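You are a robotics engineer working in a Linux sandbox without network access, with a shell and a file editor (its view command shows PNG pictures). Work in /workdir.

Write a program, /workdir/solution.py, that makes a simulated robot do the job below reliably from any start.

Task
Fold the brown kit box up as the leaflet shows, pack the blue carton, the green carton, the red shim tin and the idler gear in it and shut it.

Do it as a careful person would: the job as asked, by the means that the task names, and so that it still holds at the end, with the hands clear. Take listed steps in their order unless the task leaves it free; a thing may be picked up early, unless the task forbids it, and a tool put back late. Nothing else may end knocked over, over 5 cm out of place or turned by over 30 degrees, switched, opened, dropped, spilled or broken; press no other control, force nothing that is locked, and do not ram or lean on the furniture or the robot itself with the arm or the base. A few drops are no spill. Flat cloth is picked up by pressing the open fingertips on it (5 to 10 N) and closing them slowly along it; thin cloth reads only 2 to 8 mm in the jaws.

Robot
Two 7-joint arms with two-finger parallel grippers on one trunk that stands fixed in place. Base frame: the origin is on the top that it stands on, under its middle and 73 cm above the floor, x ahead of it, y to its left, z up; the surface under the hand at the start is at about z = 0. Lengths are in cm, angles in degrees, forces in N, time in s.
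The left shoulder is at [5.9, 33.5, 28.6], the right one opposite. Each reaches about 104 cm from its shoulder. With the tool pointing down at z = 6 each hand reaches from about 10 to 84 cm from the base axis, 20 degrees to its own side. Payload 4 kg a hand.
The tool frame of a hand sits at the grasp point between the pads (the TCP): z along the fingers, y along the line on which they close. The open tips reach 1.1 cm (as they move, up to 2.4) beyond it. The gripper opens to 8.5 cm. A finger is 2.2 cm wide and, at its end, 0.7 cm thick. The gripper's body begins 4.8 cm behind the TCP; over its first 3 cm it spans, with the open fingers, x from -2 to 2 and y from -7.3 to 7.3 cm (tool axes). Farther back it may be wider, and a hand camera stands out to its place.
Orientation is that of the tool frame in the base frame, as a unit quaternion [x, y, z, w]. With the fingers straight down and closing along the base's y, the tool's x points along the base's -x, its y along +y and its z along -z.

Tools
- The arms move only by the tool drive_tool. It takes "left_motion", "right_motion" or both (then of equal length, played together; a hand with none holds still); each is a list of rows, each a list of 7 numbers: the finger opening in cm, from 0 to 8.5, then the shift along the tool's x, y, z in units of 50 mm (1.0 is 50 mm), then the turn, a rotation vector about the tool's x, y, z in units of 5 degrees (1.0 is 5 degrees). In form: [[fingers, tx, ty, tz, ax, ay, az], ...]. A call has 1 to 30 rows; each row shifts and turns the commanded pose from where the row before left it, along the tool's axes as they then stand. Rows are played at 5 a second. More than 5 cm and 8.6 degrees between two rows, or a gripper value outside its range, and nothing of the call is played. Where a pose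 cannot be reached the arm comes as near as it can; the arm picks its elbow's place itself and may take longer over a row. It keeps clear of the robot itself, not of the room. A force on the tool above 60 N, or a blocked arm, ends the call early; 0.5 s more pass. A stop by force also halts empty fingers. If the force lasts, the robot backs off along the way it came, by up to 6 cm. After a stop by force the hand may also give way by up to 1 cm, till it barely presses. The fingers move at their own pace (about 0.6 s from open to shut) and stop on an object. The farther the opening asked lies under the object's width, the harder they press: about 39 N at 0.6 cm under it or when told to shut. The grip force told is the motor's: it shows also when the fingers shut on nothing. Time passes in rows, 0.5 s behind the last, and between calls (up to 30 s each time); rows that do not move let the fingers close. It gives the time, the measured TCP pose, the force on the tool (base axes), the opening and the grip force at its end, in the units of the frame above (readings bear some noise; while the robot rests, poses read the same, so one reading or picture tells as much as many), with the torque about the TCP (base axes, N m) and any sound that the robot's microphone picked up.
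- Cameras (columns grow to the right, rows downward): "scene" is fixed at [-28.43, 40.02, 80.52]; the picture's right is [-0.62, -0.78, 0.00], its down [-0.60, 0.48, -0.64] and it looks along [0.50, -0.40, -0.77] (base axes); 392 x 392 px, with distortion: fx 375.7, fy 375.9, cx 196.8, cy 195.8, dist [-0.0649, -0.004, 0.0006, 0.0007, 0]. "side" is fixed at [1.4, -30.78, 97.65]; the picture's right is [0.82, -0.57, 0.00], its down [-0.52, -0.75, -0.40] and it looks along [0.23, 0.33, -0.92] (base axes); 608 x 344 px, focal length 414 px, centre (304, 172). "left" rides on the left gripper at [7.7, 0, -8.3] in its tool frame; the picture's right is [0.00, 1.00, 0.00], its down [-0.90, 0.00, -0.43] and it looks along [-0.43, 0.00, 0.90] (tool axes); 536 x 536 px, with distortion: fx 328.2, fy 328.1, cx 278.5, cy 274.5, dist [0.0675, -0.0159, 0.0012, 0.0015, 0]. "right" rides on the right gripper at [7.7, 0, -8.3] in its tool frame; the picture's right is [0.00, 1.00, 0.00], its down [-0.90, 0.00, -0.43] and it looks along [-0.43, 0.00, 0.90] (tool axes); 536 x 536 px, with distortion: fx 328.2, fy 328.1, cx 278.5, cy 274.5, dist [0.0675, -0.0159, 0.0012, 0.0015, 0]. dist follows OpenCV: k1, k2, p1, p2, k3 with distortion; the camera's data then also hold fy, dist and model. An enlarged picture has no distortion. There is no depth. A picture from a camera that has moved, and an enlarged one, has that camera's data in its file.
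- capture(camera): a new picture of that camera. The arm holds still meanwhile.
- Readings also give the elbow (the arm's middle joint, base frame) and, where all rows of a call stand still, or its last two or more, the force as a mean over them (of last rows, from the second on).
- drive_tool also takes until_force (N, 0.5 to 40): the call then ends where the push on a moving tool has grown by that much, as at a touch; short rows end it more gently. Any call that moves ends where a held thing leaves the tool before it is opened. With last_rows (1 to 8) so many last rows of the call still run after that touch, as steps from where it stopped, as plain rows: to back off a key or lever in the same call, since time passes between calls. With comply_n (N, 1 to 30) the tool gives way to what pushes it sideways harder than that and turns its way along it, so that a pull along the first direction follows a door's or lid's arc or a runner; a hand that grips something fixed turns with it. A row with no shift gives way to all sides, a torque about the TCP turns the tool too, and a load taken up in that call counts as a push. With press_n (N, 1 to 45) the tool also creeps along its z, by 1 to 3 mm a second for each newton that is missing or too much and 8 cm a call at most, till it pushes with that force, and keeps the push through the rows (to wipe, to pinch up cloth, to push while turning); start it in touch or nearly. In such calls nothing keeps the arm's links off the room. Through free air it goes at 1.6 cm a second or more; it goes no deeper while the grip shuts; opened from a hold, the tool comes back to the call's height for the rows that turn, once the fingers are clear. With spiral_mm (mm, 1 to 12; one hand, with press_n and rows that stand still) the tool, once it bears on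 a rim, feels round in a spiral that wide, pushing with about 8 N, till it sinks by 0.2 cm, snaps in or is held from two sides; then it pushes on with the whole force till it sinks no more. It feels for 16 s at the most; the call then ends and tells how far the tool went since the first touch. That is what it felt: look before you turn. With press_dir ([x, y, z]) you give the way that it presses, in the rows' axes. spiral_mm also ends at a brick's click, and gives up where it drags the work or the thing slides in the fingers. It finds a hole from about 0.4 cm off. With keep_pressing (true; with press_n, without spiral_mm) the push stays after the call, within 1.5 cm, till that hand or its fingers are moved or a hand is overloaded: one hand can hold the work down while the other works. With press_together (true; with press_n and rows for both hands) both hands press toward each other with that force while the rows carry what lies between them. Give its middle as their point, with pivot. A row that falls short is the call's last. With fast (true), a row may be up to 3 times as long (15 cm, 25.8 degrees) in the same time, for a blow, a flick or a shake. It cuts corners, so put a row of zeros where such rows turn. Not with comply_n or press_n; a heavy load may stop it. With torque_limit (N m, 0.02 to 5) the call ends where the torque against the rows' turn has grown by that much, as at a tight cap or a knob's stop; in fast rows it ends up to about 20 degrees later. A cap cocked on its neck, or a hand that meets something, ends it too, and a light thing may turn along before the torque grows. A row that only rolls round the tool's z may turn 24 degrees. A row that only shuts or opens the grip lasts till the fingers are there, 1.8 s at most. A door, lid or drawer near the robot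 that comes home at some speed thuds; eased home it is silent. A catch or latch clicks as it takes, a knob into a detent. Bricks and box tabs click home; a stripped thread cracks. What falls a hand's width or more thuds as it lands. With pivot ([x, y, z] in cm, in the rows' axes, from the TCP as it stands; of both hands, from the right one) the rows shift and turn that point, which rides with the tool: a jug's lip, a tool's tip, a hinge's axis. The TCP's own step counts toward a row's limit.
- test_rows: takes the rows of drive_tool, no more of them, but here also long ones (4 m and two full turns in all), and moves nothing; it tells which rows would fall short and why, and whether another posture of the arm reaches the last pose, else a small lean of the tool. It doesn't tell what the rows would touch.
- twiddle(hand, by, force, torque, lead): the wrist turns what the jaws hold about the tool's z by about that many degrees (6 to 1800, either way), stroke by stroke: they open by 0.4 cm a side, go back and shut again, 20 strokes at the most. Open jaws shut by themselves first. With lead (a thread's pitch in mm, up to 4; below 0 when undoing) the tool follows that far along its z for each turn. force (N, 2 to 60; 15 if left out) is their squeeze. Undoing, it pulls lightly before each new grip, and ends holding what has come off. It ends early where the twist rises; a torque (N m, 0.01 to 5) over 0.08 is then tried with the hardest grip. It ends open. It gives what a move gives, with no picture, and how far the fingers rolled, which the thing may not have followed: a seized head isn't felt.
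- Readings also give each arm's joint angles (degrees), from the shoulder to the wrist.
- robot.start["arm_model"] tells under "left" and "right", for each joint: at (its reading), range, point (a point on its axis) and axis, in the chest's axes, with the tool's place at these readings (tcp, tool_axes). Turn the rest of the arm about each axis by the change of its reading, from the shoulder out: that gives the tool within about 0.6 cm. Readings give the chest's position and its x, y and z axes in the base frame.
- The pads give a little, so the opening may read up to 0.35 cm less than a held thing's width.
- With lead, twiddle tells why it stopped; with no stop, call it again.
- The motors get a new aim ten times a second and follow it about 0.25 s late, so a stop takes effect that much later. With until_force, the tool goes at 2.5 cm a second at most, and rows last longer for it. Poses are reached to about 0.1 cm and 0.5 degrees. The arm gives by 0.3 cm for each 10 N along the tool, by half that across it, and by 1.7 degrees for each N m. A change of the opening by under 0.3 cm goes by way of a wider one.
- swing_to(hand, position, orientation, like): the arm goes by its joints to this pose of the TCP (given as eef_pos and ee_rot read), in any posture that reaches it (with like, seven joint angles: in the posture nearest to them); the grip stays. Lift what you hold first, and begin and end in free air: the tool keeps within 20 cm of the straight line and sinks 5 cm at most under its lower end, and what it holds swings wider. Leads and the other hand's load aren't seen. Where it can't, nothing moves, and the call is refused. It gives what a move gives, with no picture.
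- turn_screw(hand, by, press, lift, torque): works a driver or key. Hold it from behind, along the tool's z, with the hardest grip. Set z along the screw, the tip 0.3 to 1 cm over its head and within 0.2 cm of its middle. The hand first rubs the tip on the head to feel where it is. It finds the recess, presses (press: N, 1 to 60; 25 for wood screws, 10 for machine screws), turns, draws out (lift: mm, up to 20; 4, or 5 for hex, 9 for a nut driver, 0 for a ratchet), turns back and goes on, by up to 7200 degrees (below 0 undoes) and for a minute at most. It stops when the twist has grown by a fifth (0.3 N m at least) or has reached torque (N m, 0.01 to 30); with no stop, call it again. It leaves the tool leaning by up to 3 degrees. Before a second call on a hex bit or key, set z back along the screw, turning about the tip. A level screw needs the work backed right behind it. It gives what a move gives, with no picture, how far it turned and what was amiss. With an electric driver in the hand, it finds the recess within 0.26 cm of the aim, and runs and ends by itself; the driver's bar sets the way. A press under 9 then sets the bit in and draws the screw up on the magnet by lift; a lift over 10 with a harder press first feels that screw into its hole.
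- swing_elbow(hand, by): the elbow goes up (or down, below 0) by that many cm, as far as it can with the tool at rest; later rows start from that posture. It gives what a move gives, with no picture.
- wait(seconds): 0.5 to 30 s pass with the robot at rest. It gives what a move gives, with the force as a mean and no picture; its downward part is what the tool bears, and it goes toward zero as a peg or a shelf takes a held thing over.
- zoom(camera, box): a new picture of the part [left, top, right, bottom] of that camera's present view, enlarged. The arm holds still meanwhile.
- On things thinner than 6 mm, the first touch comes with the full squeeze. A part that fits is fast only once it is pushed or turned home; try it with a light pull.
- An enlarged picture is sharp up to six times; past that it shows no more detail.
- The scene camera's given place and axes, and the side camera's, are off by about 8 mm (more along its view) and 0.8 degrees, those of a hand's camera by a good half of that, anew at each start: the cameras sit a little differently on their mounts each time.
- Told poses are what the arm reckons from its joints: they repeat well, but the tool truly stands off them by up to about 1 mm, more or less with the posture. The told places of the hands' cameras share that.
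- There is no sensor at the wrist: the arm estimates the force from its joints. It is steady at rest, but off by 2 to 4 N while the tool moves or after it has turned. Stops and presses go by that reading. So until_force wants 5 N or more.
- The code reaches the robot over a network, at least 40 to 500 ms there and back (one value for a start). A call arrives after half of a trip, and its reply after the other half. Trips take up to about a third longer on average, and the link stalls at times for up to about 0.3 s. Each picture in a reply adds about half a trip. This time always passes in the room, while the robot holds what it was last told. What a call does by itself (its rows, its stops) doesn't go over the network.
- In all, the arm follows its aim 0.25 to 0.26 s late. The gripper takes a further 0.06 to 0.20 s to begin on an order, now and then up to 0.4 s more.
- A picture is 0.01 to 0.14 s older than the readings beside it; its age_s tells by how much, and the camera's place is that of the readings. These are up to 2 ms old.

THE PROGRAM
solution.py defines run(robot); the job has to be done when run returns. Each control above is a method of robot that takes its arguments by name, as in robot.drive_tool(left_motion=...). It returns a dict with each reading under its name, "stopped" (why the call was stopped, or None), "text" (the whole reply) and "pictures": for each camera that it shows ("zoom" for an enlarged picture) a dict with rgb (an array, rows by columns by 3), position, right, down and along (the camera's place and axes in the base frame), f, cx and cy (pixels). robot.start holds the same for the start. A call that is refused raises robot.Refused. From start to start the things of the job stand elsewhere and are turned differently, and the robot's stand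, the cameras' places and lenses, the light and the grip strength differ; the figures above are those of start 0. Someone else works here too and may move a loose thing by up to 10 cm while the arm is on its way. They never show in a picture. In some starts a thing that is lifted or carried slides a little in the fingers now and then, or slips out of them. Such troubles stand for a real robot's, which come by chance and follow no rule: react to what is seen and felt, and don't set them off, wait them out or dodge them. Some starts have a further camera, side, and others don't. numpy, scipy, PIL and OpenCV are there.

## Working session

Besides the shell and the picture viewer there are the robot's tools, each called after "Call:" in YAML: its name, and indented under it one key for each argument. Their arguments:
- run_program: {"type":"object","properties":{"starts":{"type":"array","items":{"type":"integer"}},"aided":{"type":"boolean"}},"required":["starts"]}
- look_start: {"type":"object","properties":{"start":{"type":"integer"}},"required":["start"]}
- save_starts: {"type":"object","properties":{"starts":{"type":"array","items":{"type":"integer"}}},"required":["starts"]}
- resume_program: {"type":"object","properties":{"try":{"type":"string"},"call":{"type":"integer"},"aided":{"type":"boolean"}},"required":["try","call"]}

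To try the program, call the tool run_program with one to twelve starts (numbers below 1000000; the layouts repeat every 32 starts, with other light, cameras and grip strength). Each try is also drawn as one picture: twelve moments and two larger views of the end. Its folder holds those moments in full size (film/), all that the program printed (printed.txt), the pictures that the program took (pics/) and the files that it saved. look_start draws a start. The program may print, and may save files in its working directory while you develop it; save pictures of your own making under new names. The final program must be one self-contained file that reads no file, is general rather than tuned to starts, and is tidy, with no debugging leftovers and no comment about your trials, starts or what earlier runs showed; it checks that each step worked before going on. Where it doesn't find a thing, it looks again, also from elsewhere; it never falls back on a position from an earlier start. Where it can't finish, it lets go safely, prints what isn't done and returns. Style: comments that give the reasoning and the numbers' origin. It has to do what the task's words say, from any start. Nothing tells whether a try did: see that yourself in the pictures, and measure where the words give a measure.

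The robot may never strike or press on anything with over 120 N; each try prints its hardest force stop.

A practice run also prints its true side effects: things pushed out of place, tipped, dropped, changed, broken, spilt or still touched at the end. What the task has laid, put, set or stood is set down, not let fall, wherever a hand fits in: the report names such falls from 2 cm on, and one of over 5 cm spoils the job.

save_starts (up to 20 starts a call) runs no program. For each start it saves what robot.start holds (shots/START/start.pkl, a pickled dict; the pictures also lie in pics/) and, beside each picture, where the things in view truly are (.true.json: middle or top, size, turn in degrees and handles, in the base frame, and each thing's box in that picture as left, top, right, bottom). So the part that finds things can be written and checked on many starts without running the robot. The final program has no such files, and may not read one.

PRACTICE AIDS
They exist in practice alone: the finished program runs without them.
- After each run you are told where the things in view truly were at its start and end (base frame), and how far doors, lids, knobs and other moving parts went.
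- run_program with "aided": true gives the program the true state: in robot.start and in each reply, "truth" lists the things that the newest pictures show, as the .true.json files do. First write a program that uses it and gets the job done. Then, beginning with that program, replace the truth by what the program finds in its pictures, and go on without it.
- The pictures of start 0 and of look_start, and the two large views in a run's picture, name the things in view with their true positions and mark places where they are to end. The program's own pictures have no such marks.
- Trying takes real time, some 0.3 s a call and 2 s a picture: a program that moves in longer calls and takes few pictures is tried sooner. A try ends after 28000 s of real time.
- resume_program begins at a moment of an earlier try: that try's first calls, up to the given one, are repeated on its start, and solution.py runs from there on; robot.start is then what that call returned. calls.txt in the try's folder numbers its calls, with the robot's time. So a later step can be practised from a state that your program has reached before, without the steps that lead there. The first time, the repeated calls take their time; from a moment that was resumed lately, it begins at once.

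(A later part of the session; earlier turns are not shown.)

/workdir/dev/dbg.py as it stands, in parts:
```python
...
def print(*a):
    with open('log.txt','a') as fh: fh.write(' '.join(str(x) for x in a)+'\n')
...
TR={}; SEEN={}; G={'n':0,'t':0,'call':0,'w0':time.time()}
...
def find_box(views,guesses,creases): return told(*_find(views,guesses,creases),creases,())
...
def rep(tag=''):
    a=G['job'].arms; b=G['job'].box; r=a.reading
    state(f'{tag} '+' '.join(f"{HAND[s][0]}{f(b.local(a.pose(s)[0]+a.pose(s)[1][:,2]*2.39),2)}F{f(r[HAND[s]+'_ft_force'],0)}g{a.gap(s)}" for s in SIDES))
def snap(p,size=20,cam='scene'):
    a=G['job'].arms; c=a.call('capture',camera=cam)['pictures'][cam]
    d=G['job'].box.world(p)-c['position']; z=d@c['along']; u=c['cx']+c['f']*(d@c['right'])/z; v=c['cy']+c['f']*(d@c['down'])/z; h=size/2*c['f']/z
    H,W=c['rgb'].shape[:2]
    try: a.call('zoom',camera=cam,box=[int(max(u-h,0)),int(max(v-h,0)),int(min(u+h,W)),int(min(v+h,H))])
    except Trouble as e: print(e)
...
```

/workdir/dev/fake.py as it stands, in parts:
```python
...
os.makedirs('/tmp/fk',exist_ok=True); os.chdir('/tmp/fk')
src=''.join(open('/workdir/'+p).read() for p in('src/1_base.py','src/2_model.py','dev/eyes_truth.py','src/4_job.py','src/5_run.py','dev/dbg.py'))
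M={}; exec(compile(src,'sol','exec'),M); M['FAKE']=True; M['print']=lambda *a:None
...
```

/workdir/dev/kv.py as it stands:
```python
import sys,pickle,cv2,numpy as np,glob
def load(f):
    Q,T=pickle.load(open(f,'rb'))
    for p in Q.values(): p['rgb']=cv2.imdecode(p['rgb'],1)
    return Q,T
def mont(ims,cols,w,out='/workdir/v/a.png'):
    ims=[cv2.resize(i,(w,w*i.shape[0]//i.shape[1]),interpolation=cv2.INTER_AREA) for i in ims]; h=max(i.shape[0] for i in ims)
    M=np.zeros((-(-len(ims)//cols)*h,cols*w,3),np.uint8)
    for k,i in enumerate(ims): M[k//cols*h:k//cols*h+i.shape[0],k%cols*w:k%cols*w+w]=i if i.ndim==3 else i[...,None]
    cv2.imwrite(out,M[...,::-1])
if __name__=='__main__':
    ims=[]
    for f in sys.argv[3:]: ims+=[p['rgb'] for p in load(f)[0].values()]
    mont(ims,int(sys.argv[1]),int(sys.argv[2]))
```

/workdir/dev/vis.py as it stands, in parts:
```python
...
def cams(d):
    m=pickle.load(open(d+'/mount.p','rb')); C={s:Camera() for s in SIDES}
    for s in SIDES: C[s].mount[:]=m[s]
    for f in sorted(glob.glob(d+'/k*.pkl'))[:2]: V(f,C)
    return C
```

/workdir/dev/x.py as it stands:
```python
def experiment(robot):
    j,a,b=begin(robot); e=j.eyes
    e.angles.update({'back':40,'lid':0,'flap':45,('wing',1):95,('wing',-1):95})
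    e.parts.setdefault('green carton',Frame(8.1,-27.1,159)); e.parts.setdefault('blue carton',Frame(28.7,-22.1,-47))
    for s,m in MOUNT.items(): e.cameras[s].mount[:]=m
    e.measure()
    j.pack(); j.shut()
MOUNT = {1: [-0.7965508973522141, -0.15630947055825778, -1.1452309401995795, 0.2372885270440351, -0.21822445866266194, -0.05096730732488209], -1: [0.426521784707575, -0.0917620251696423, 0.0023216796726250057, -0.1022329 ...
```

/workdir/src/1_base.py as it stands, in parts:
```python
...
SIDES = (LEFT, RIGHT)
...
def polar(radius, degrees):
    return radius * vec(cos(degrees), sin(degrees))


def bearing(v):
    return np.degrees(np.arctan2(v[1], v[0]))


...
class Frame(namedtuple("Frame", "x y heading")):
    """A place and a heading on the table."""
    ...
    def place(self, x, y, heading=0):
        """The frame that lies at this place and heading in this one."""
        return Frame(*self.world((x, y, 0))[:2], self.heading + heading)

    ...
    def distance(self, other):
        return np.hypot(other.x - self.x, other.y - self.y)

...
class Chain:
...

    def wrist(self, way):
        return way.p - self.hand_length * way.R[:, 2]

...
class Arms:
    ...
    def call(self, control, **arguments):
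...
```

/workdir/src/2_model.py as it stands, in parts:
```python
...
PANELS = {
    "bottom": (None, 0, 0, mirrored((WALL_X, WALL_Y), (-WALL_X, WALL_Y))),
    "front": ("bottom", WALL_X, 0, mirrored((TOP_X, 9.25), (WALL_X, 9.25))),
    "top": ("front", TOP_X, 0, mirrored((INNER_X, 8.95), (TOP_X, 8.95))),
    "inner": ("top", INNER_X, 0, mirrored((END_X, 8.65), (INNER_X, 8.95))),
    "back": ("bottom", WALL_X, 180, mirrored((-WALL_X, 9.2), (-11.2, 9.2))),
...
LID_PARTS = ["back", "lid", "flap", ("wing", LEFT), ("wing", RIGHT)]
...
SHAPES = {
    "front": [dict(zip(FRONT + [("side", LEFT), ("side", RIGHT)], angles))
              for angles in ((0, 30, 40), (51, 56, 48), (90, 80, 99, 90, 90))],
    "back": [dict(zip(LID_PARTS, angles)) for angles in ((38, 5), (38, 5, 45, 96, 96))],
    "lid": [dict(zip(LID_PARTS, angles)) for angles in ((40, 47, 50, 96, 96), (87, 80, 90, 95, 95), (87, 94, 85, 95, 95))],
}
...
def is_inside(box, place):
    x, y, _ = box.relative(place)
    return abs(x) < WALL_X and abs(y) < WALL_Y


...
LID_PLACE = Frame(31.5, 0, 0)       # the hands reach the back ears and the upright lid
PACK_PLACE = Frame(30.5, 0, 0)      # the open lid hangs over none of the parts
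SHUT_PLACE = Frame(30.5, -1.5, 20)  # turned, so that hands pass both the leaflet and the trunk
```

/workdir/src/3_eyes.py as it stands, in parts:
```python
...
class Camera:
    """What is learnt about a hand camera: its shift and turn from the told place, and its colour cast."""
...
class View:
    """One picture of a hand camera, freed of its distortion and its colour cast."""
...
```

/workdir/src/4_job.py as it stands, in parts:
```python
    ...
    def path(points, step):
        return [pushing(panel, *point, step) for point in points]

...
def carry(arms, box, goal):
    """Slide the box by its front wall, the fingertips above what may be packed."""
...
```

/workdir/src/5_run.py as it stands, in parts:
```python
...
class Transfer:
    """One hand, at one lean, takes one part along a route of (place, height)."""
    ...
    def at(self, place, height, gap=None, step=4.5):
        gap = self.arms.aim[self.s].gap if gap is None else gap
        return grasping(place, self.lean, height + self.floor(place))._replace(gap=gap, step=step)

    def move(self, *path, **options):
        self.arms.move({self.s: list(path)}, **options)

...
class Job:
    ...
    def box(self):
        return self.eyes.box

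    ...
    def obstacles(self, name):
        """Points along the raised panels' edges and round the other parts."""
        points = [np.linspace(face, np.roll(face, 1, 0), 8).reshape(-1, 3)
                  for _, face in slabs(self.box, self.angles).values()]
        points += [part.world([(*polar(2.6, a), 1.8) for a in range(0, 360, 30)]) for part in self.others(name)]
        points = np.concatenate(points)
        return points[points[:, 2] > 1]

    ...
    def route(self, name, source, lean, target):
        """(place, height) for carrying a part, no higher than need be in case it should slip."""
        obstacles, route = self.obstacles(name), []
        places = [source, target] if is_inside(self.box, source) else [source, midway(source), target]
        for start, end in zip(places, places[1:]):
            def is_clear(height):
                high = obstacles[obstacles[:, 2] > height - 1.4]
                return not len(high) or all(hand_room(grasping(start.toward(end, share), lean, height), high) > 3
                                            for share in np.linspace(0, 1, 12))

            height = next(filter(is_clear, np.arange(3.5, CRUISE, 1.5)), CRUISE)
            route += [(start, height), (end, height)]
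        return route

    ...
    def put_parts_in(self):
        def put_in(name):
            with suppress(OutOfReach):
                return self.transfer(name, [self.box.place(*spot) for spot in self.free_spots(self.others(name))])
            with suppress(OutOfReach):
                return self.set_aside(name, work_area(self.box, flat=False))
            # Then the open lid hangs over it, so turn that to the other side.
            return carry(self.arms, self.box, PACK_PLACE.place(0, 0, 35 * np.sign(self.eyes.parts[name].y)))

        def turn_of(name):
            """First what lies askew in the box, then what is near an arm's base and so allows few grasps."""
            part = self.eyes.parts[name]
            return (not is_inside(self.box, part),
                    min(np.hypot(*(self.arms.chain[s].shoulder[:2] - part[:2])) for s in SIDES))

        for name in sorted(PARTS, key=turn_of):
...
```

Call:
resume_program:
  try: "075_start109"
  call: 193
  aided: true

```text
start 109: the program ran to its end; ended at 663 s after 139 calls; force stops 0; side effects: none; picture: runs/077_start109/film.png
truly, at the start (base frame, cm): brown kit box middle [24.2, 5.0, 0.2], turned 109.0 degrees; blue carton middle [28.7, -22.1, 1.0], turned -47.0 degrees; brown kit box inside top [24.0, 5.0, 0.3], turned 109.0 degrees; green carton middle [11.2, -19.0, 0.9], turned 162.0 degrees; red shim tin middle [31.6, 29.0, 0.9], turned -112.0 degrees; idler gear middle [23.5, 24.6, 0.9], turned 50.0 degrees; brown kit box right front ear middle [29.4, 18.7, 0.2], turned to -0.0 degrees (shut 90.0, open 0.0); brown kit box inner wall middle [37.5, 9.5, 0.2], turned to 0.0 degrees (shut 90.0, open 0.0); brown kit box wall top middle [35.2, 8.7, 0.2], turned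 to -0.0 degrees (shut 90.0, open 0.0); brown kit box left front ear middle [36.6, -2.7, 0.2], turned to -0.0 degrees (shut 90.0, open 0.0); brown kit box front wall middle [32.8, 7.9, 0.2], turned to -0.0 degrees (shut 90.0, open 0.0); brown kit box left side middle [27.8, -5.7, 0.2], turned to 0.0 degrees (shut 90.0, open 0.0); brown kit box right side middle [20.6, 15.8, 0.2], turned to 0.0 degrees (shut 90.0, open 0.0); brown kit box left back ear middle [19.2, -8.5, 0.2], turned to 0.0 degrees (shut 90.0, open 0.0); brown kit box right back ear middle [12.1, 12.9, 0.2], turned to 0.0 degrees (shut 90.0, open 0.0); brown kit box back wall middle [15.6, 2.1, 0.2], turned to -0.0 degrees (shut 90.0, open 0.0)
truly, at the end (base frame, cm): brown kit box middle [27.2, 30.8, 0.2], turned 125.0 degrees; blue carton middle [28.7, -22.1, 1.0], turned -47.0 degrees; brown kit box inside top [27.0, 30.7, 0.3], turned 125.0 degrees; green carton middle [23.2, 33.9, 1.2], turned 90.0 degrees; red shim tin middle [28.3, 44.7, 0.9], turned 172.0 degrees; idler gear middle [20.3, 39.9, 0.9], turned -7.0 degrees; brown kit box left lid wing middle [20.5, 15.6, 8.5], turned to 92.9 degrees (shut 90.0, open 0.0); brown kit box left side middle [32.4, 23.4, 2.3], turned to 91.7 degrees (shut 90.0, open 0.0); brown kit box left back ear middle [25.6, 21.6, 2.2], turned to 90.3 degrees (shut 90.0, open 0.0); brown kit box left front ear middle [36.2, 29.4, 2.2], turned to 89.6 degrees (shut 90.0, open 0.0); brown kit box wall top middle [32.6, 34.6, 4.5], turned to 85.1 degrees (shut 90.0, open 0.0); brown kit box lid middle [14.8, 22.2, 7.1], turned to 0.2 degrees (shut 90.0, open 0.0); brown kit box inner wall middle [32.3, 34.4, 2.4], turned to 93.9 degrees (shut 90.0, open 0.0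); brown kit box front wall middle [32.9, 34.8, 2.3], turned to 89.3 degrees (shut 90.0, open 0.0); brown kit box lid flap middle [10.7, 19.3, 13.0], turned to 44.8 degrees (shut 90.0, open 0.0); brown kit box back wall middle [20.2, 25.9, 1.6], turned to 40.3 degrees (shut 90.0, open 0.0)
truly, parts that move: brown kit box right front ear turns from 90 (shut) to 0 (open) degrees: -0 at the start, -68.3 to 160.1 on the way, 89.5 at the end; brown kit box inner wall turns from 90 (shut) to 0 (open) degrees: 0 at the start, 0 to 111.2 on the way, 93.9 at the end; brown kit box wall top turns from 90 (shut) to 0 (open) degrees: -0 at the start, -0 to 97.6 on the way, 85.1 at the end; brown kit box left front ear turns from 90 (shut) to 0 (open) degrees: -0 at the start, -70.7 to 162.2 on the way, 89.6 at the end; brown kit box front wall turns from 90 (shut) to 0 (open) degrees: -0 at the start, -0 to 90.6 on the way, 89.3 at the end; brown kit box left side turns from 90 (shut) to 0 (open) degrees: 0 at the start, 0 to 158.4 on the way, 91.7 at the end; brown kit box right side turns from 90 (shut) to 0 (open) degrees: 0 at the start, 0 to 157.6 on the way, 88.7 at the end; brown kit box left back ear turns from 90 (shut) to 0 (open) degrees: 0 at the start, -70.6 to 165.4 on the way, 90.3 at the end
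```

```bash
cd /workdir && cut -c1-220 runs/077_start109/log.txt; cut -c1-160 runs/077_start109/v.txt | head -80
```

```text
#4 t438  q0.87 [30.5,0,0] front=89 top=85 inner=94 s+=90 fe+=90 be+=89 w+=97 s-=89 fe-=90 be-=90 w-=93
   STOP 16 stopped in row 10 (left hand): touch
   LOWQ  q0.15 ERR[-26.3,-14.6,-45.7] [0.9,16.2,-10.7] []
#29 t490 transfer,transfer g e0.0 g e0.2 q0.93 [g[-1.5,4.8]] [r[28.3,44.7]] [i[20.3,39.9]] [27.2,30.8,35] back=40 flap=45 s-=92
   NOTE 34 left hand out of reach, approached as far as the arm can: row 3 (row 3: joint 4 at its end (1 is at the shoulder); short by 0.8 cm and 4.0 degrees)
Trouble while trying to pack the green carton: a pose is out of reach
#51 t525 transfer q1.00 [27.2,30.8,35] 
   NOTE 56 left hand out of reach, approached as far as the arm can: row 3 (row 3: joint 4 at its end (1 is at the shoulder); short by 0.8 cm and 4.0 degrees)
Trouble while trying to pack the green carton: a pose is out of reach
#74 t562 transfer q1.00 [27.2,30.8,35] 
   NOTE 79 left hand out of reach, approached as far as the arm can: row 3 (row 3: joint 4 at its end (1 is at the shoulder); short by 0.8 cm and 4.0 degrees)
Trouble while trying to pack the green carton: a pose is out of reach
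#96 t596 transfer q1.00 [27.2,30.8,35] 
   NOTE 101 left hand out of reach, approached as far as the arm can: row 3 (row 3: joint 4 at its end (1 is at the shoulder); short by 1.2 cm and 6.0 degrees)
Trouble while trying to pack the green carton: a pose is out of reach
#117 t628 transfer q0.99 [27.2,30.8,35] 
   NOTE 122 left hand out of reach, approached as far as the arm can: row 3 (row 3: joint 4 at its end (1 is at the shoulder); short by 0.8 cm and 4.0 degrees)
Trouble while trying to pack the green carton: a pose is out of reach
#139 t662 transfer q1.00 [27.2,30.8,35] 
GIVEUP could not pack the green carton
#139 t662 end [27.2,30.8,35] 
wall 924
#5 transfer l[15.7,42,18.7]F[-2,-0,-2]g8.5 r[15.4,-42.2,18.7]F[3,2,0]g8.5 [0.1,0,-0.1] front=89 top=85 inner=94 s+=90 fe+=90 be+=89 w+=97 s-=89 fe-=90 be-=90 w-
#6 transfer l[15.7,42,18.7]F[-2,1,-3]g8.5 r[15.4,-42.1,18.8]F[3,1,-0]g8.5 [0.1,0,-0.1] 
#8 transfer l[-22.1,-26.2,15.7]F[-2,-1,-3]g8.5 [0.1,0,-0.1] back=39 flap=45
#9 transfer l[-22,-26.2,5.2]F[-0,0,-3]g8.5 [0.1,0,-0.1] 
#10 transfer l[-22,-26.2,5.3]F[-2,1,-3]g8.5 [0.1,0,-0.1] 
#12 transfer l[-22.1,-26.3,3.3]F[-2,-1,-2]g8.5 [0.1,0,-0.1] 
#13 transfer l[-22.1,-26.2,0.3]F[0,-1,-1]g8.5 [0.1,0,-0.1] 
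#14 transfer l[-22,-26.2,0.3]F[1,-1,-1]g5.11 [0.1,0,-0.1] 
#15 transfer l[-8.4,34,6.9]F[-1,-0,-2]g5.11 [-3.1,30.3,32.9] back=41
#16 transfer l[-8.3,33.9,3.2]F[-0,1,2]g5.11 [-3.2,30.7,34.9] 
#17 transfer l[-8.4,34,3.2]F[0,0,-0]g6.19 [-3.2,30.8,34.9] 
#18 transfer l[-8.6,34.2,5.4]F[-0,1,-1]g6.19 [-3.2,30.8,34.9] 
#19 transfer l[-8.6,34.2,5.4]F[-1,0,-0]g8.5 [-3.2,30.8,34.9] 
#21 transfer l[1.4,18.2,15.9]F[0,0,0]g8.5 [-3.2,30.8,34.9] s-=92
#30 transfer l[21.8,-1.5,18.7]F[0,1,1]g8.5 r[-25.9,-70.6,18.8]F[4,2,-1]g8.5 [0,-0.1,0.3] 
#32 transfer l[-1.9,4.8,16.2]F[-0,0,1]g8.5 [0,-0.1,0.3] 
#33 transfer l[-1.9,4.9,8.7]F[-0,-0,1]g8.5 [0,-0.1,0.3] 
#34 transfer l[-2.4,0.6,7.8]F[0,2,1]g8.5 [0,-0.1,0.3] 
#35 transfer l[-3.6,-13.4,15.9]F[2,1,1]g8.5 [0,-0.1,0.3] 
#52 transfer l[21.9,-1.7,18.5]F[-1,0,0]g8.5 r[-25.9,-70.6,18.8]F[4,2,-0]g8.5 [0,-0.1,0.4] 
#54 transfer l[-1.5,4.9,16.1]F[1,1,-0]g8.5 [0,-0.1,0.4] 
#55 transfer l[-1.6,4.9,8.6]F[0,2,1]g8.5 [0,-0.1,0.4] 
#56 transfer l[-2.4,0.6,7.7]F[1,2,1]g8.5 [0,-0.1,0.4] 
#57 transfer l[-3.4,-13.4,15.9]F[-1,-0,-1]g8.5 [0,-0.1,0.4] 
#75 transfer l[21.9,-1.7,18.7]F[0,2,2]g8.5 r[-26.2,-70.7,18.7]F[4,1,-1]g8.5 [0,-0.1,0.3] 
#77 transfer l[-1.4,4.9,16.2]F[1,1,0]g8.5 [0,-0.1,0.3] 
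#78 transfer l[-1.3,4.9,8.7]F[-0,1,1]g8.5 [0,-0.1,0.3] 
#79 transfer l[-2.3,0.7,7.8]F[-0,2,1]g8.5 [0,-0.1,0.3] 
#80 transfer l[-3.4,-13.5,15.8]F[-0,1,1]g8.5 [0,-0.1,0.3] 
#97 transfer l[21.8,-1.5,18.8]F[-0,2,1]g8.5 r[-25.8,-70.7,18.6]F[3,1,-1]g8.5 [0,-0.2,0.4] 
#99 transfer l[-1.5,5,16.3]F[0,0,1]g8.5 [0,-0.2,0.4] 
#100 transfer l[-1.5,5,8.7]F[-0,1,1]g8.5 [0,-0.2,0.4] 
#101 transfer l[-2.3,1.2,7.9]F[1,2,0]g8.5 [0,-0.2,0.4] 
#102 transfer l[-3.5,-13.4,15.9]F[0,2,0]g8.5 [0,-0.2,0.4] 
#118 transfer l[21.8,-1.5,18.7]F[-0,1,0]g8.5 r[-25.9,-70.7,18.8]F[4,2,-1]g8.5 [0,-0.1,0.3] 
#120 transfer l[-1.5,4.9,16.2]F[0,-0,0]g8.5 [0,-0.1,0.3] 
#121 transfer l[-1.6,4.9,8.6]F[0,2,0]g8.5 [0,-0.1,0.3] 
#122 transfer l[-2.4,0.7,7.8]F[1,2,1]g8.5 [0,-0.1,0.3] 
#123 transfer l[-3.5,-13.4,15.9]F[-1,2,0]g8.5 [0,-0.1,0.3] 
```

View /workdir/runs/077_start109/film.png

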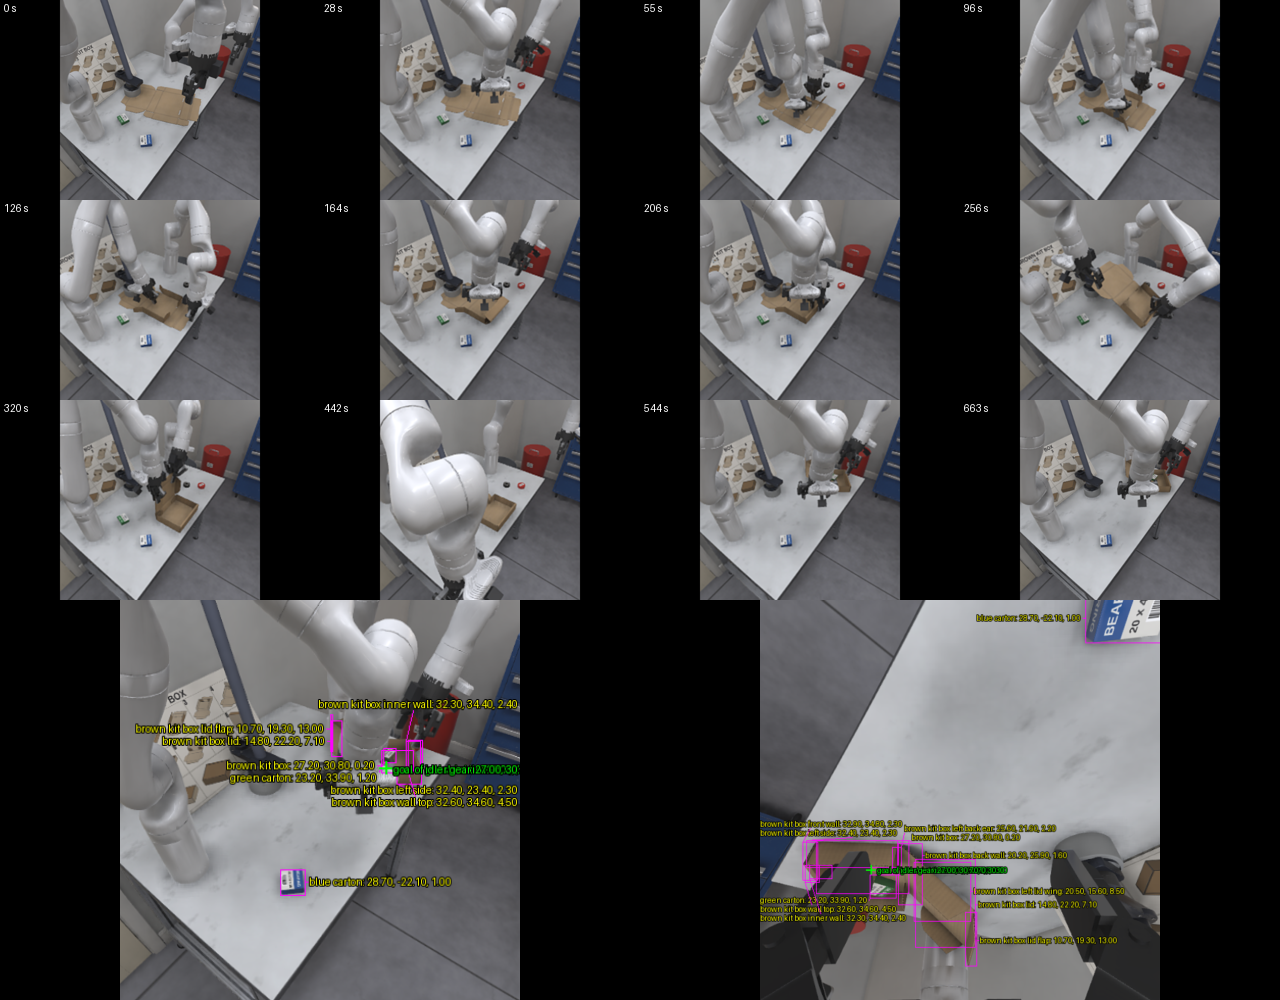

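```bash
cd /workdir && cp dev/x.py dev/x109.py && cat >> dev/x.py <<'EOF'
def take_along(self, route):
    print(TR['green carton'])
    snap((-22,-27,2),18)
    for h in (0.7,1.5,2.5,3.5,5,6.5):
        self.move(self.at(route[0][0],h,step=2)); self.arms.call('capture',camera='scene'); rep(str(h)); print(TR['green carton'])
    snap((-22,-27,5),18)
    print(route)
    for p in route[1:3]:
        self.move(self.at(*p)); self.arms.call('capture',camera='scene'); rep(''); print(TR['green carton'])
    raise SystemError
Transfer.take_along=take_along
EOF
./mk dev/x.py
```

```text
(no output)
```

Call:
resume_program:
  try: "075_start109"
  call: 193
  aided: true

```text
start 109: the program ran to its end; ended at 477 s after 37 calls; force stops 0; side effects: green carton was let fall 3 cm into its place; picture: runs/078_start109/film.png
truly, at the start (base frame, cm): brown kit box middle [24.2, 5.0, 0.2], turned 109.0 degrees; blue carton middle [28.7, -22.1, 1.0], turned -47.0 degrees; brown kit box inside top [24.0, 5.0, 0.3], turned 109.0 degrees; green carton middle [11.2, -19.0, 0.9], turned 162.0 degrees; red shim tin middle [31.6, 29.0, 0.9], turned -112.0 degrees; idler gear middle [23.5, 24.6, 0.9], turned 50.0 degrees; brown kit box right front ear middle [29.4, 18.7, 0.2], turned to -0.0 degrees (shut 90.0, open 0.0); brown kit box inner wall middle [37.5, 9.5, 0.2], turned to 0.0 degrees (shut 90.0, open 0.0); brown kit box wall top middle [35.2, 8.7, 0.2], turned to -0.0 degrees (shut 90.0, open 0.0); brown kit box left front ear middle [36.6, -2.7, 0.2], turned to -0.0 degrees (shut 90.0, open 0.0); brown kit box front wall middle [32.8, 7.9, 0.2], turned to -0.0 degrees (shut 90.0, open 0.0); brown kit box left side middle [27.8, -5.7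, 0.2], turned to 0.0 degrees (shut 90.0, open 0.0); brown kit box right side middle [20.6, 15.8, 0.2], turned to 0.0 degrees (shut 90.0, open 0.0); brown kit box left back ear middle [19.2, -8.5, 0.2], turned to 0.0 degrees (shut 90.0, open 0.0); brown kit box right back ear middle [12.1, 12.9, 0.2], turned to 0.0 degrees (shut 90.0, open 0.0); brown kit box back wall middle [15.6, 2.1, 0.2], turned to -0.0 degrees (shut 90.0, open 0.0)
truly, at the end (base frame, cm): brown kit box middle [30.5, 0.0, 0.2], turned 90.0 degrees; blue carton middle [28.6, -22.2, 1.0], turned -46.0 degrees; brown kit box inside top [30.4, 0.0, 0.3], turned 90.0 degrees; green carton middle [32.5, -17.5, 0.9], turned 152.0 degrees; red shim tin middle [31.6, 29.0, 0.9], turned -112.0 degrees; idler gear middle [23.5, 24.6, 0.9], turned 50.0 degrees; brown kit box left side middle [30.5, -9.2, 2.3], turned to 89.0 degrees (shut 90.0, open 0.0); brown kit box left back ear middle [24.0, -6.8, 2.3], turned to 90.5 degrees (shut 90.0, open 0.0); brown kit box left lid wing middle [16.1, -8.6, 8.3], turned to 93.0 degrees (shut 90.0, open 0.0); brown kit box wall top middle [37.1, 0.0, 4.5], turned to 85.2 degrees (shut 90.0, open 0.0); brown kit box front wall middle [37.5, 0.0, 2.3], turned to 89.3 degrees (shut 90.0, open 0.0); brown kit box back wall middle [21.9, 0.0, 1.5], turned to 39.1 degrees (shut 90.0, open 0.0); brown kit box lid middle [15.3, 0.0, 6.9], turned to -0.1 degrees (shut 90.0, open 0.0); brown kit box lid flap middle [10.2, 0.0, 12.6], turned to 44.8 degrees (shut 90.0, open 0.0); brown kit box right back ear middle [23.9, 6.7, 2.3], turned to 89.0 degrees (shut 90.0, open 0.0); brown kit box right side middle [30.5, 9.2, 2.3], turned to 89.6 degrees (shut 90.0, open 0.0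)
truly, parts that move: brown kit box right front ear turns from 90 (shut) to 0 (open) degrees: -0 at the start, -0 to 89.5 on the way, 89.5 at the end; brown kit box inner wall turns from 90 (shut) to 0 (open) degrees: 0 at the start, 0 to 93.8 on the way, 93.8 at the end; brown kit box wall top turns from 90 (shut) to 0 (open) degrees: -0 at the start, -0 to 85.2 on the way, 85.2 at the end; brown kit box left front ear turns from 90 (shut) to 0 (open) degrees: -0 at the start, -0 to 89.5 on the way, 89.5 at the end; brown kit box front wall turns from 90 (shut) to 0 (open) degrees: -0 at the start, -0 to 89.3 on the way, 89.3 at the end; brown kit box left side turns from 90 (shut) to 0 (open) degrees: 0 at the start, 0 to 89 on the way, 89 at the end; brown kit box right side turns from 90 (shut) to 0 (open) degrees: 0 at the start, 0 to 89.6 on the way, 89.6 at the end; brown kit box left back ear turns from 90 (shut) to 0 (open) degrees: 0 at the start, 0 to 90.5 on the way, 90.5 at the end
```

```bash
cd /workdir && cut -c1-420 runs/078_start109/log.txt; ls runs/078_start109/pics | tail
```

```text
#4 t438  q0.87 [30.5,0,0] front=89 top=85 inner=94 s+=90 fe+=90 be+=89 w+=97 s-=89 fe-=90 be-=90 w-=93
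{'name': 'green carton', 'centre': [8.1, -27.2, 0.9], 'size': [5.2, 4.4, 1.8], 'yaw': 158.0, 'tilt': 0, 'foot_top_z': [0.0, 1.8]}
#18 t458 0.7 l[-22.04,-26.26,1.02]F[0,-1,-1]g5.11 r[15.44,-42.09,18.79]F[4,1,-1]g8.5 [30.5,0,0] back=39 flap=45
{'name': 'green carton', 'centre': [8.1, -27.1, 1.6], 'size': [5.2, 4.4, 1.8], 'yaw': 159.0, 'tilt': 0, 'foot_top_z': [0.7, 2.5]}
#20 t460 1.5 l[-22.05,-26.23,1.74]F[1,-0,-2]g5.11 r[15.44,-42.09,18.79]F[4,1,-1]g8.5 [30.5,0,0] 
{'name': 'green carton', 'centre': [8.1, -27.1, 2.4], 'size': [5.2, 4.4, 1.8], 'yaw': 159.0, 'tilt': 0, 'foot_top_z': [1.5, 3.3]}
#22 t461 2.5 l[-22.02,-26.17,2.08]F[2,-4,-12]g5.11 r[15.44,-42.09,18.79]F[4,1,-2]g8.5 [30.5,0,0] 
{'name': 'green carton', 'centre': [8.1, -27.0, 2.6], 'size': [5.2, 4.4, 1.8], 'yaw': 159.0, 'tilt': 1, 'foot_top_z': [1.7, 3.6]}
#24 t463 3.5 l[-21.97,-26.02,2.78]F[3,-4,-15]g5.11 r[15.44,-42.09,18.79]F[4,2,-2]g8.5 [30.5,0,0] 
{'name': 'green carton', 'centre': [8.2, -26.8, 3.0], 'size': [5.2, 4.4, 1.8], 'yaw': 159.0, 'tilt': 15, 'foot_top_z': [1.6, 4.5]}
#26 t464 5 l[-21.96,-25.98,4.82]F[2,1,-11]g5.11 r[15.44,-42.09,18.78]F[4,2,-1]g8.5 [30.5,0,0] 
{'name': 'green carton', 'centre': [8.3, -26.5, 4.2], 'size': [5.2, 4.4, 1.8], 'yaw': 159.0, 'tilt': 45, 'foot_top_z': [2.0, 6.4]}
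#28 t466 6.5 l[-21.96,-26.33,6.93]F[2,3,-3]g5.11 r[15.44,-42.09,18.78]F[4,1,-1]g8.5 [30.5,0,0] 
{'name': 'green carton', 'centre': [8.4, -26.5, 6.1], 'size': [5.2, 4.4, 1.8], 'yaw': 159.0, 'tilt': 54, 'foot_top_z': [3.7, 8.4]}
[(Frame(x=np.float64(8.4583679495453), y=np.float64(-26.1664195735028), heading=69.0), np.float64(9.5)), (Frame(x=32, y=np.float64(-18.0), heading=69.0), np.float64(9.5)), (Frame(x=32, y=np.float64(-18.0), heading=69.0), np.float64(6.5)), (Frame(x=22, y=34, heading=0), np.float64(6.5))]
#32 t469  l[1.55,-18.2,9.86]F[1,-1,-2]g5.11 r[15.43,-42.08,18.79]F[4,1,-2]g8.5 [g[31.9,-18.4]] [30.5,0,0] 
{'name': 'green carton', 'centre': [31.9, -18.4, 9.0], 'size': [5.2, 4.4, 1.8], 'yaw': 159.0, 'tilt': 54, 'foot_top_z': [6.7, 11.3]}
#34 t471  l[1.51,-18.18,6.88]F[1,-2,-0]g5.11 r[15.44,-42.08,18.79]F[4,1,-1]g8.5 [30.5,0,0] 
{'name': 'green carton', 'centre': [31.8, -18.4, 6.0], 'size': [5.2, 4.4, 1.8], 'yaw': 159.0, 'tilt': 54, 'foot_top_z': [3.7, 8.3]}
   STOP 35 stopped in row 8 (left hand): touch
                                      ~~~~~~^^^^^^
  file "solution.py", line 1461, in put_in
    return self.set_aside(name, work_area(self.box, flat=False))
           ~~~~~~~~~~~~~~^^^^^^^^^^^^^^^^^^^^^^^^^^^^^^^^^^^^^^^
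  file "solution.py", line 1433, in set_aside
    self.transfer(name, sorted(free, key=Frame(30, part.y, 0).distance))
    ~~~~~~~~~~~~~^^^^^^^^^^^^^^^^^^^^^^^^^^^^^^^^^^^^^^^^^^^^^^^^^^^^^^^
  file "solution.py", line 1620, in g
    try: return fn(*a,**k)
                ~~^^^^^^^^
  file "solution.py", line 1426, in transfer
    return Transfer(self.arms, self.eyes, name, s, lean).run(route)
           ~~~~~~~~~~~~~~~~~~~~~~~~~~~~~~~~~~~~~~~~~~~~~~~~~^^^^^^^
  file "solution.py", line 1287, in run
    if self.take_along(route) > 0.8 and self.floor(target):
       ~~~~~~~~~~~~~~~^^^^^^^
  file "solution.py", line 1709, in take_along
    raise SystemError
SystemError

#37 t477 end [30.5,0,0] 
wall 58
263_scene.json
263_scene.png
264_scene.json
264_scene.png
265_zoom.json
265_zoom.png
267_scene.json
267_scene.png
269_scene.json
269_scene.png
```

```bash
cd /workdir && ls runs/078_start109/k*; python3 dev/kv.py 2 500 $(ls runs/078_start109/k*|sed -n '5p;13p')
```

```text
runs/078_start109/k001_look.pkl
runs/078_start109/k002_look.pkl
runs/078_start109/k003_pin_green.pkl
runs/078_start109/k004_look.pkl
runs/078_start109/k005_look.pkl
runs/078_start109/k006_look.pkl
runs/078_start109/k007_look.pkl
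runs/078_start109/k008_look.pkl
runs/078_start109/k009_look.pkl
runs/078_start109/k010_look.pkl
runs/078_start109/k011_look.pkl
runs/078_start109/k012_look.pkl
runs/078_start109/k013_look.pkl
```

View /workdir/v/a.png

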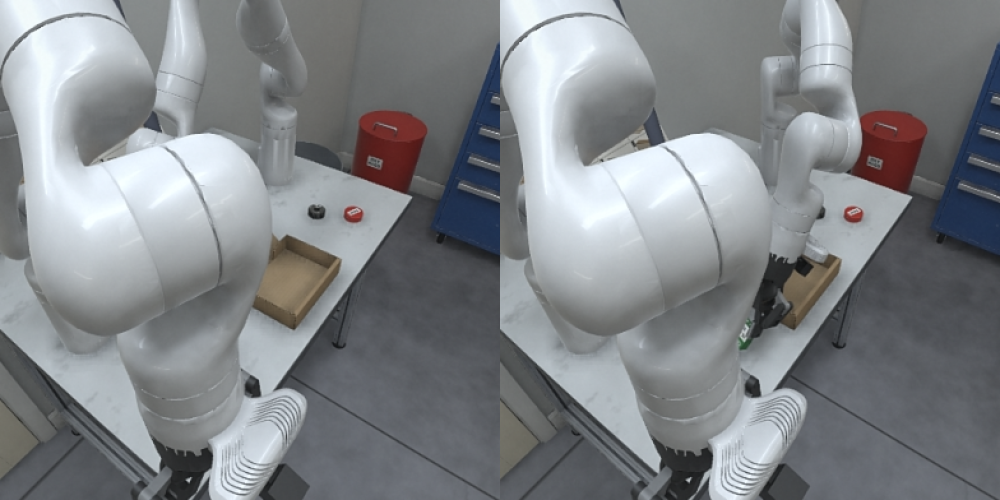

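```bash
cd /workdir && python3 - <<'EOF'
def sub(p,a,b):
    t=open(p).read(); assert t.count(a)==1,(p,a,t.count(a)); open(p,'w').write(t.replace(a,b))
sub('src/1_base.py','''    def wrist(self, way):
''','''    def from_base(self, place):
        return place[:2] - self.points[0, :2]

    def wrist(self, way):
''')
sub('src/5_run.py','''        obstacles, route = self.obstacles(name), []
''','''        obstacles, route = self.obstacles(name), []
        for chain in self.arms.chain.values():
            if np.linalg.norm(chain.from_base(source)) < 9.5:
                # So near an arm's base it could catch on it while rising: draw it away first.
                free = Frame(*(source[:2] + polar(3, bearing(chain.from_base(source)))), source.heading)
                route, source = [(source, 0.5), (free, 0.5)], free
''')
sub('src/5_run.py','''            return (not is_inside(self.box, part),
                    min(np.hypot(*(self.arms.chain[s].shoulder[:2] - part[:2])) for s in SIDES))
''','''            return not is_inside(self.box, part), min(np.linalg.norm(self.arms.chain[s].from_base(part)) for s in SIDES)
''')
sub('src/5_run.py','''        def put_in(name):
            with suppress(OutOfReach):
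''','''        def put_in(name):
            if self.box.distance(PACK_PLACE) > 4:  # it has been pushed away
                return carry(self.arms, self.box, PACK_PLACE)
            with suppress(OutOfReach):
''')
EOF
cp dev/x109.py dev/x.py; ./mk dev/x.py
```

```text
(no output)
```

Call:
resume_program:
  try: "075_start109"
  call: 193
  aided: true

```text
start 109: the program ran to its end; ended at 689 s after 139 calls; force stops 0; side effects: none; picture: runs/079_start109/film.png
truly, at the start (base frame, cm): brown kit box middle [24.2, 5.0, 0.2], turned 109.0 degrees; blue carton middle [28.7, -22.1, 1.0], turned -47.0 degrees; brown kit box inside top [24.0, 5.0, 0.3], turned 109.0 degrees; green carton middle [11.2, -19.0, 0.9], turned 162.0 degrees; red shim tin middle [31.6, 29.0, 0.9], turned -112.0 degrees; idler gear middle [23.5, 24.6, 0.9], turned 50.0 degrees; brown kit box right front ear middle [29.4, 18.7, 0.2], turned to -0.0 degrees (shut 90.0, open 0.0); brown kit box inner wall middle [37.5, 9.5, 0.2], turned to 0.0 degrees (shut 90.0, open 0.0); brown kit box wall top middle [35.2, 8.7, 0.2], turned to -0.0 degrees (shut 90.0, open 0.0); brown kit box left front ear middle [36.6, -2.7, 0.2], turned to -0.0 degrees (shut 90.0, open 0.0); brown kit box front wall middle [32.8, 7.9, 0.2], turned to -0.0 degrees (shut 90.0, open 0.0); brown kit box left side middle [27.8, -5.7, 0.2], turned to 0.0 degrees (shut 90.0, open 0.0); brown kit box right side middle [20.6, 15.8, 0.2], turned to 0.0 degrees (shut 90.0, open 0.0); brown kit box left back ear middle [19.2, -8.5, 0.2], turned to 0.0 degrees (shut 90.0, open 0.0); brown kit box right back ear middle [12.1, 12.9, 0.2], turned to 0.0 degrees (shut 90.0, open 0.0); brown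 kit box back wall middle [15.6, 2.1, 0.2], turned to -0.0 degrees (shut 90.0, open 0.0)
truly, at the end (base frame, cm): brown kit box middle [30.8, -1.2, 0.2], turned 110.0 degrees; blue carton middle [34.4, -3.9, 1.3], turned -71.0 degrees; brown kit box inside top [30.7, -1.2, 0.3], turned 110.0 degrees; green carton middle [28.7, -5.9, 1.2], turned 109.0 degrees; red shim tin middle [31.9, 3.0, 1.2], turned -92.0 degrees; idler gear middle [26.6, 1.1, 1.2], turned 79.0 degrees; brown kit box left lid wing middle [33.3, -9.5, 2.7], turned to 92.6 degrees (shut 90.0, open 0.0); brown kit box left side middle [33.9, -9.8, 2.3], turned to 89.3 degrees (shut 90.0, open 0.0); brown kit box wall top middle [37.1, 1.0, 4.5], turned to 84.4 degrees (shut 90.0, open 0.0); brown kit box front wall middle [37.4, 1.2, 2.3], turned to 89.3 degrees (shut 90.0, open 0.0); brown kit box inner wall middle [36.7, 0.9, 2.4], turned to 94.6 degrees (shut 90.0, open 0.0); brown kit box right lid wing middle [27.5, 6.7, 2.7], turned to 95.9 degrees (shut 90.0, open 0.0); brown kit box lid flap middle [36.3, 0.8, 2.5], turned to 85.5 degrees (shut 90.0, open 0.0); brown kit box right side middle [27.7, 7.4, 2.3], turned to 89.6 degrees (shut 90.0, open 0.0); brown kit box left back ear middle [26.9, -9.8, 2.3], turned to 89.4 degrees (shut 90.0, open 0.0); brown kit box lid middle [30.2, -1.4, 4.3], turned to 94.0 degrees (shut 90.0, open 0.0)
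truly, parts that move: brown kit box right front ear turns from 90 (shut) to 0 (open) degrees: -0 at the start, -0 to 89.6 on the way, 89.5 at the end; brown kit box inner wall turns from 90 (shut) to 0 (open) degrees: 0 at the start, 0 to 95 on the way, 94.6 at the end; brown kit box wall top turns from 90 (shut) to 0 (open) degrees: -0 at the start, -0 to 85.7 on the way, 84.4 at the end; brown kit box left front ear turns from 90 (shut) to 0 (open) degrees: -0 at the start, -0 to 89.5 on the way, 89.5 at the end; brown kit box front wall turns from 90 (shut) to 0 (open) degrees: -0 at the start, -0 to 89.5 on the way, 89.3 at the end; brown kit box left side turns from 90 (shut) to 0 (open) degrees: 0 at the start, 0 to 89.3 on the way, 89.3 at the end; brown kit box right side turns from 90 (shut) to 0 (open) degrees: 0 at the start, 0 to 89.6 on the way, 89.6 at the end; brown kit box left back ear turns from 90 (shut) to 0 (open) degrees: 0 at the start, 0 to 90.5 on the way, 89.4 at the end
```

```bash
cd /workdir && cut -c1-220 runs/079_start109/log.txt
```

```text
#4 t438  q0.87 [30.5,0,0] front=89 top=85 inner=94 s+=90 fe+=90 be+=89 w+=97 s-=89 fe-=90 be-=90 w-=93
#25 t482 transfer,transfer g e0.1 g e0.2 q0.87 [g[21,33.9]] [30.5,0,0] back=39 flap=45
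#45 t520 transfer g e0.2 g e0.1[-3.4,-3.7] q0.86 [g[-3.5,-3.7]] [30.5,0,0] 
#65 t554 transfer i e0.3 i e0.4[-3,3.6] q0.86 [i[-3.1,3.6]] [30.5,0,0] 
#86 t590 transfer b e0.0 b e0.1[2.6,-3.7] q0.85 [b[2.5,-3.7]] [30.5,0,0] 
#106 t623 transfer r e0.0 r e0.1[2.5,3.6] q0.86 [r[2.4,3.6]] [30.5,0,0] 
#116 t642 carry q0.89 [g[-3.5,-3.7]] [i[-3.1,3.6]] [30.3,-1.4,20] 
#123 t652  g e0.3[-3.4,-3.7] i e0.5[-3.1,3.6] b e0.0[2.5,-3.7] r e0.1[2.5,3.6] q0.90 [30.3,-1.4,20] 
#139 t689 shut_lid q1.00 [30.8,-1.2,20] back=87 lid=94 flap=86
#139 t689 end [30.8,-1.2,20] 
wall 305
```

```bash
cd /workdir && grep -l "slipped out" runs/*/log.txt | while read f; do echo "== $f"; grep -B3 -A2 "slipped out" $f | cut -c1-200; done | head -120; grep -l "transfer" runs/*/log.txt | wc -l
```

```text
== runs/071_start63/log.txt
#177 t384 transfer g e0.0 g e0.4[-3.2,-3.7] q0.90 [g[-3.2,-3.8]] [30.6,0,0] 
#197 t417 transfer i e0.5 i e0.8[-2.6,3.6] q0.91 [i[-2.7,3.6]] [30.6,0,0] 
   STOP 207 stopped in row 9 (left hand): the held thing left the tool
Trouble while trying to pack the blue carton: the blue carton slipped out
#216 t447 transfer b e0.2 q0.90 [30.6,0,0] 
#236 t481 transfer b e0.3 b e0.2[2.3,-3.9] q0.90 [b[2.3,-3.9]] [30.6,0,0] 
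== runs/075_start106/log.txt
#177 t361 transfer g e0.1 g e0.2[-3,-3.7] q0.89 [g[-3.1,-3.8]] [30.5,0,0] 
#197 t388 transfer i e0.6 i e0.7[-2.7,3.6] q0.87 [i[-2.8,3.5]] [30.5,0,0] 
   STOP 207 stopped in row 8 (right hand): the held thing left the tool
Trouble while trying to pack the blue carton: the blue carton slipped out
#216 t412 transfer b e0.2 q0.89 [30.5,0,0] 
#237 t441 transfer b e0.3 b e0.2[2.8,-3.8] q0.88 [b[2.7,-3.9]] [30.5,0,0] 
63
```

```bash
cd /workdir && cat dev/kv.py | head -30; cat > dev/vlid.py <<'EOF'
import sys,glob,pickle; sys.path.insert(0,'/workdir/dev')
from kv import *
exec(''.join(open(p).read() for p in sorted(glob.glob('/workdir/src/[1-5]_*.py'))))
from multiprocessing import Pool
def one(d):
    m=pickle.load(open(d+'/mount.p','rb')); cams={s:Camera() for s in SIDES}
    ks=sorted(glob.glob(d+'/k*_look.pkl')); V=[]
    def view(k):
        P,T=load(k); (c,p),=P.items(); s=1 if c=='left' else -1
        return View(p,cams[s]),T
    view(ks[0]),view(ks[1])
    for s in SIDES: cams[s].mount[:]=m[s]
    i=next(i for i,k in enumerate(ks) if abs(pickle.load(open(k,'rb'))[1][1]['flap']-45)<8)
    (a,T),(b,_),(c,T2),(e,_)=[view(k) for k in ks[i:i+4]]
    ang=dict.fromkeys(PANELS,0); ang.update({k:v for k,v in T[1].items() if k not in LID_PARTS})
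    def fit(views,places,ang,cr): return find_box(views,[(p,{**ang,**sh}) for p in places for sh in [{}]+(SHAPES[cr[0]] if cr else [])],cr)
    b1,a1,q1=fit([a,b],[SHUT_PLACE,LID_PLACE],ang,LID_PARTS)
    b2,a2,q2=fit([c,e],[b1,PACK_PLACE],a1,())
    b3,a3,q3=fit([c,e],[b1,PACK_PLACE],a1,LID_PARTS)
    b4,a4,q4=fit([c,e],[b1,PACK_PLACE],{**a1,'back':39,'lid':0,'flap':45,('wing',1):95,('wing',-1):95},())
    F=lambda a:[round(a[k]) for k in LID_PARTS]
    return f'{d[-12:]} {F(a1)} q{q1:.2f} | q{q2:.2f} e{b2.distance(Frame(*T2[0])):.2f} | {F(a3)} q{q3:.2f} e{b3.distance(Frame(*T2[0])):.2f} | true-angles q{q4:.2f} e{b4.distance(Frame(*T2[0])):.2f}'
with Pool(6) as p:
    for l in p.map(one,sorted(glob.glob('/workdir/runs/075_*')+glob.glob('/workdir/runs/071_*'))): print(l)
EOF
time python3 dev/vlid.py
```

```text
import sys,pickle,cv2,numpy as np,glob
def load(f):
    Q,T=pickle.load(open(f,'rb'))
    for p in Q.values(): p['rgb']=cv2.imdecode(p['rgb'],1)
    return Q,T
def mont(ims,cols,w,out='/workdir/v/a.png'):
    ims=[cv2.resize(i,(w,w*i.shape[0]//i.shape[1]),interpolation=cv2.INTER_AREA) for i in ims]; h=max(i.shape[0] for i in ims)
    M=np.zeros((-(-len(ims)//cols)*h,cols*w,3),np.uint8)
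    for k,i in enumerate(ims): M[k//cols*h:k//cols*h+i.shape[0],k%cols*w:k%cols*w+w]=i if i.ndim==3 else i[...,None]
    cv2.imwrite(out,M[...,::-1])
if __name__=='__main__':
    ims=[]
    for f in sys.argv[3:]: ims+=[p['rgb'] for p in load(f)[0].values()]
    mont(ims,int(sys.argv[1]),int(sys.argv[2]))
/071_start55 [43, 1, 27, 103, 97] q0.98 | q0.88 e0.07 | [40, 3, 23, 100, 99] q0.94 e0.06 | true-angles q0.90 e0.07
/071_start58 [42, 1, 26, 98, 98] q0.98 | q0.88 e0.16 | [39, 4, 20, 95, 99] q0.94 e0.14 | true-angles q0.91 e0.13
/071_start59 [39, 5, 25, 100, 96] q0.95 | q0.89 e0.13 | [40, 3, 22, 98, 97] q0.94 e0.14 | true-angles q0.91 e0.11
/071_start61 [42, 1, 27, 102, 98] q0.96 | q0.87 e0.07 | [38, 4, 22, 98, 99] q0.93 e0.06 | true-angles q0.94 e0.06
/071_start62 [43, -1, 27, 101, 98] q0.99 | q0.90 e0.07 | [39, 4, 23, 99, 98] q0.93 e0.05 | true-angles q0.93 e0.05
/071_start63 [43, 0, 27, 101, 96] q0.97 | q0.90 e0.07 | [41, 2, 22, 98, 95] q0.99 e0.06 | true-angles q0.88 e0.03
/071_start65 [39, 4, 22, 98, 97] q0.97 | q0.87 e0.06 | [37, 5, 6, 99, 100] q0.93 e0.06 | true-angles q0.86 e0.07
/071_start66 [39, 4, 22, 104, 98] q0.97 | q0.88 e0.10 | [38, 4, 8, 100, 100] q0.94 e0.10 | true-angles q0.89 e0.14
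075_start100 [38, 6, 21, 107, 97] q0.95 | q0.86 e0.14 | [38, 3, 24, 99, 95] q0.95 e0.16 | true-angles q0.90 e0.16
075_start102 [39, 4, 22, 102, 96] q0.95 | q0.74 e0.08 | [37, 3, 20, 99, 98] q0.92 e0.07 | true-angles q0.85 e0.12
075_start103 [39, 5, 28, 102, 97] q0.95 | q0.81 e0.02 | [39, 3, 22, 99, 99] q0.93 e0.03 | true-angles q0.91 e0.05
075_start104 [37, 7, 26, 100, 94] q0.97 | q0.86 e0.09 | [37, 4, 14, 98, 95] q0.95 e0.09 | true-angles q0.87 e0.10
075_start106 [40, 3, 28, 99, 96] q0.97 | q0.87 e0.12 | [39, 2, 21, 97, 96] q0.97 e0.13 | true-angles q0.94 e0.12
075_start108 [38, 5, 29, 101, 97] q0.96 | q0.86 e0.01 | [38, 5, 7, 100, 100] q0.94 e0.02 | true-angles q0.90 e0.01
075_start109 [40, 3, 23, 103, 95] q0.96 | q0.77 e0.08 | [37, 5, 6, 101, 96] q0.94 e0.07 | true-angles q0.87 e0.08
075_start110 [42, 1, 25, 102, 98] q0.97 | q0.90 e0.16 | [40, 2, 18, 99, 97] q0.97 e0.14 | true-angles q0.92 e0.14
075_start112 [41, 3, 23, 102, 97] q0.98 | q0.78 e0.13 | [38, 3, 21, 99, 97] q0.98 e0.11 | true-angles q0.91 e0.13
075_start113 [39, 4, 22, 103, 98] q0.96 | q0.96 e0.13 | [39, 4, 19, 102, 100] q0.97 e0.12 | true-angles q0.93 e0.13
/075_start96 [38, 7, 22, 103, 100] q0.94 | q0.89 e0.18 | [40, 3, 18, 100, 102] q0.95 e0.20 | true-angles q0.92 e0.20
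/075_start99 [38, 6, 21, 102, 99] q0.93 | q0.91 e0.09 | [39, 4, 16, 101, 102] q0.93 e0.10 | true-angles q0.94 e0.12
real	0m40.304s
user	1m17.050s
sys	0m0.631s
```

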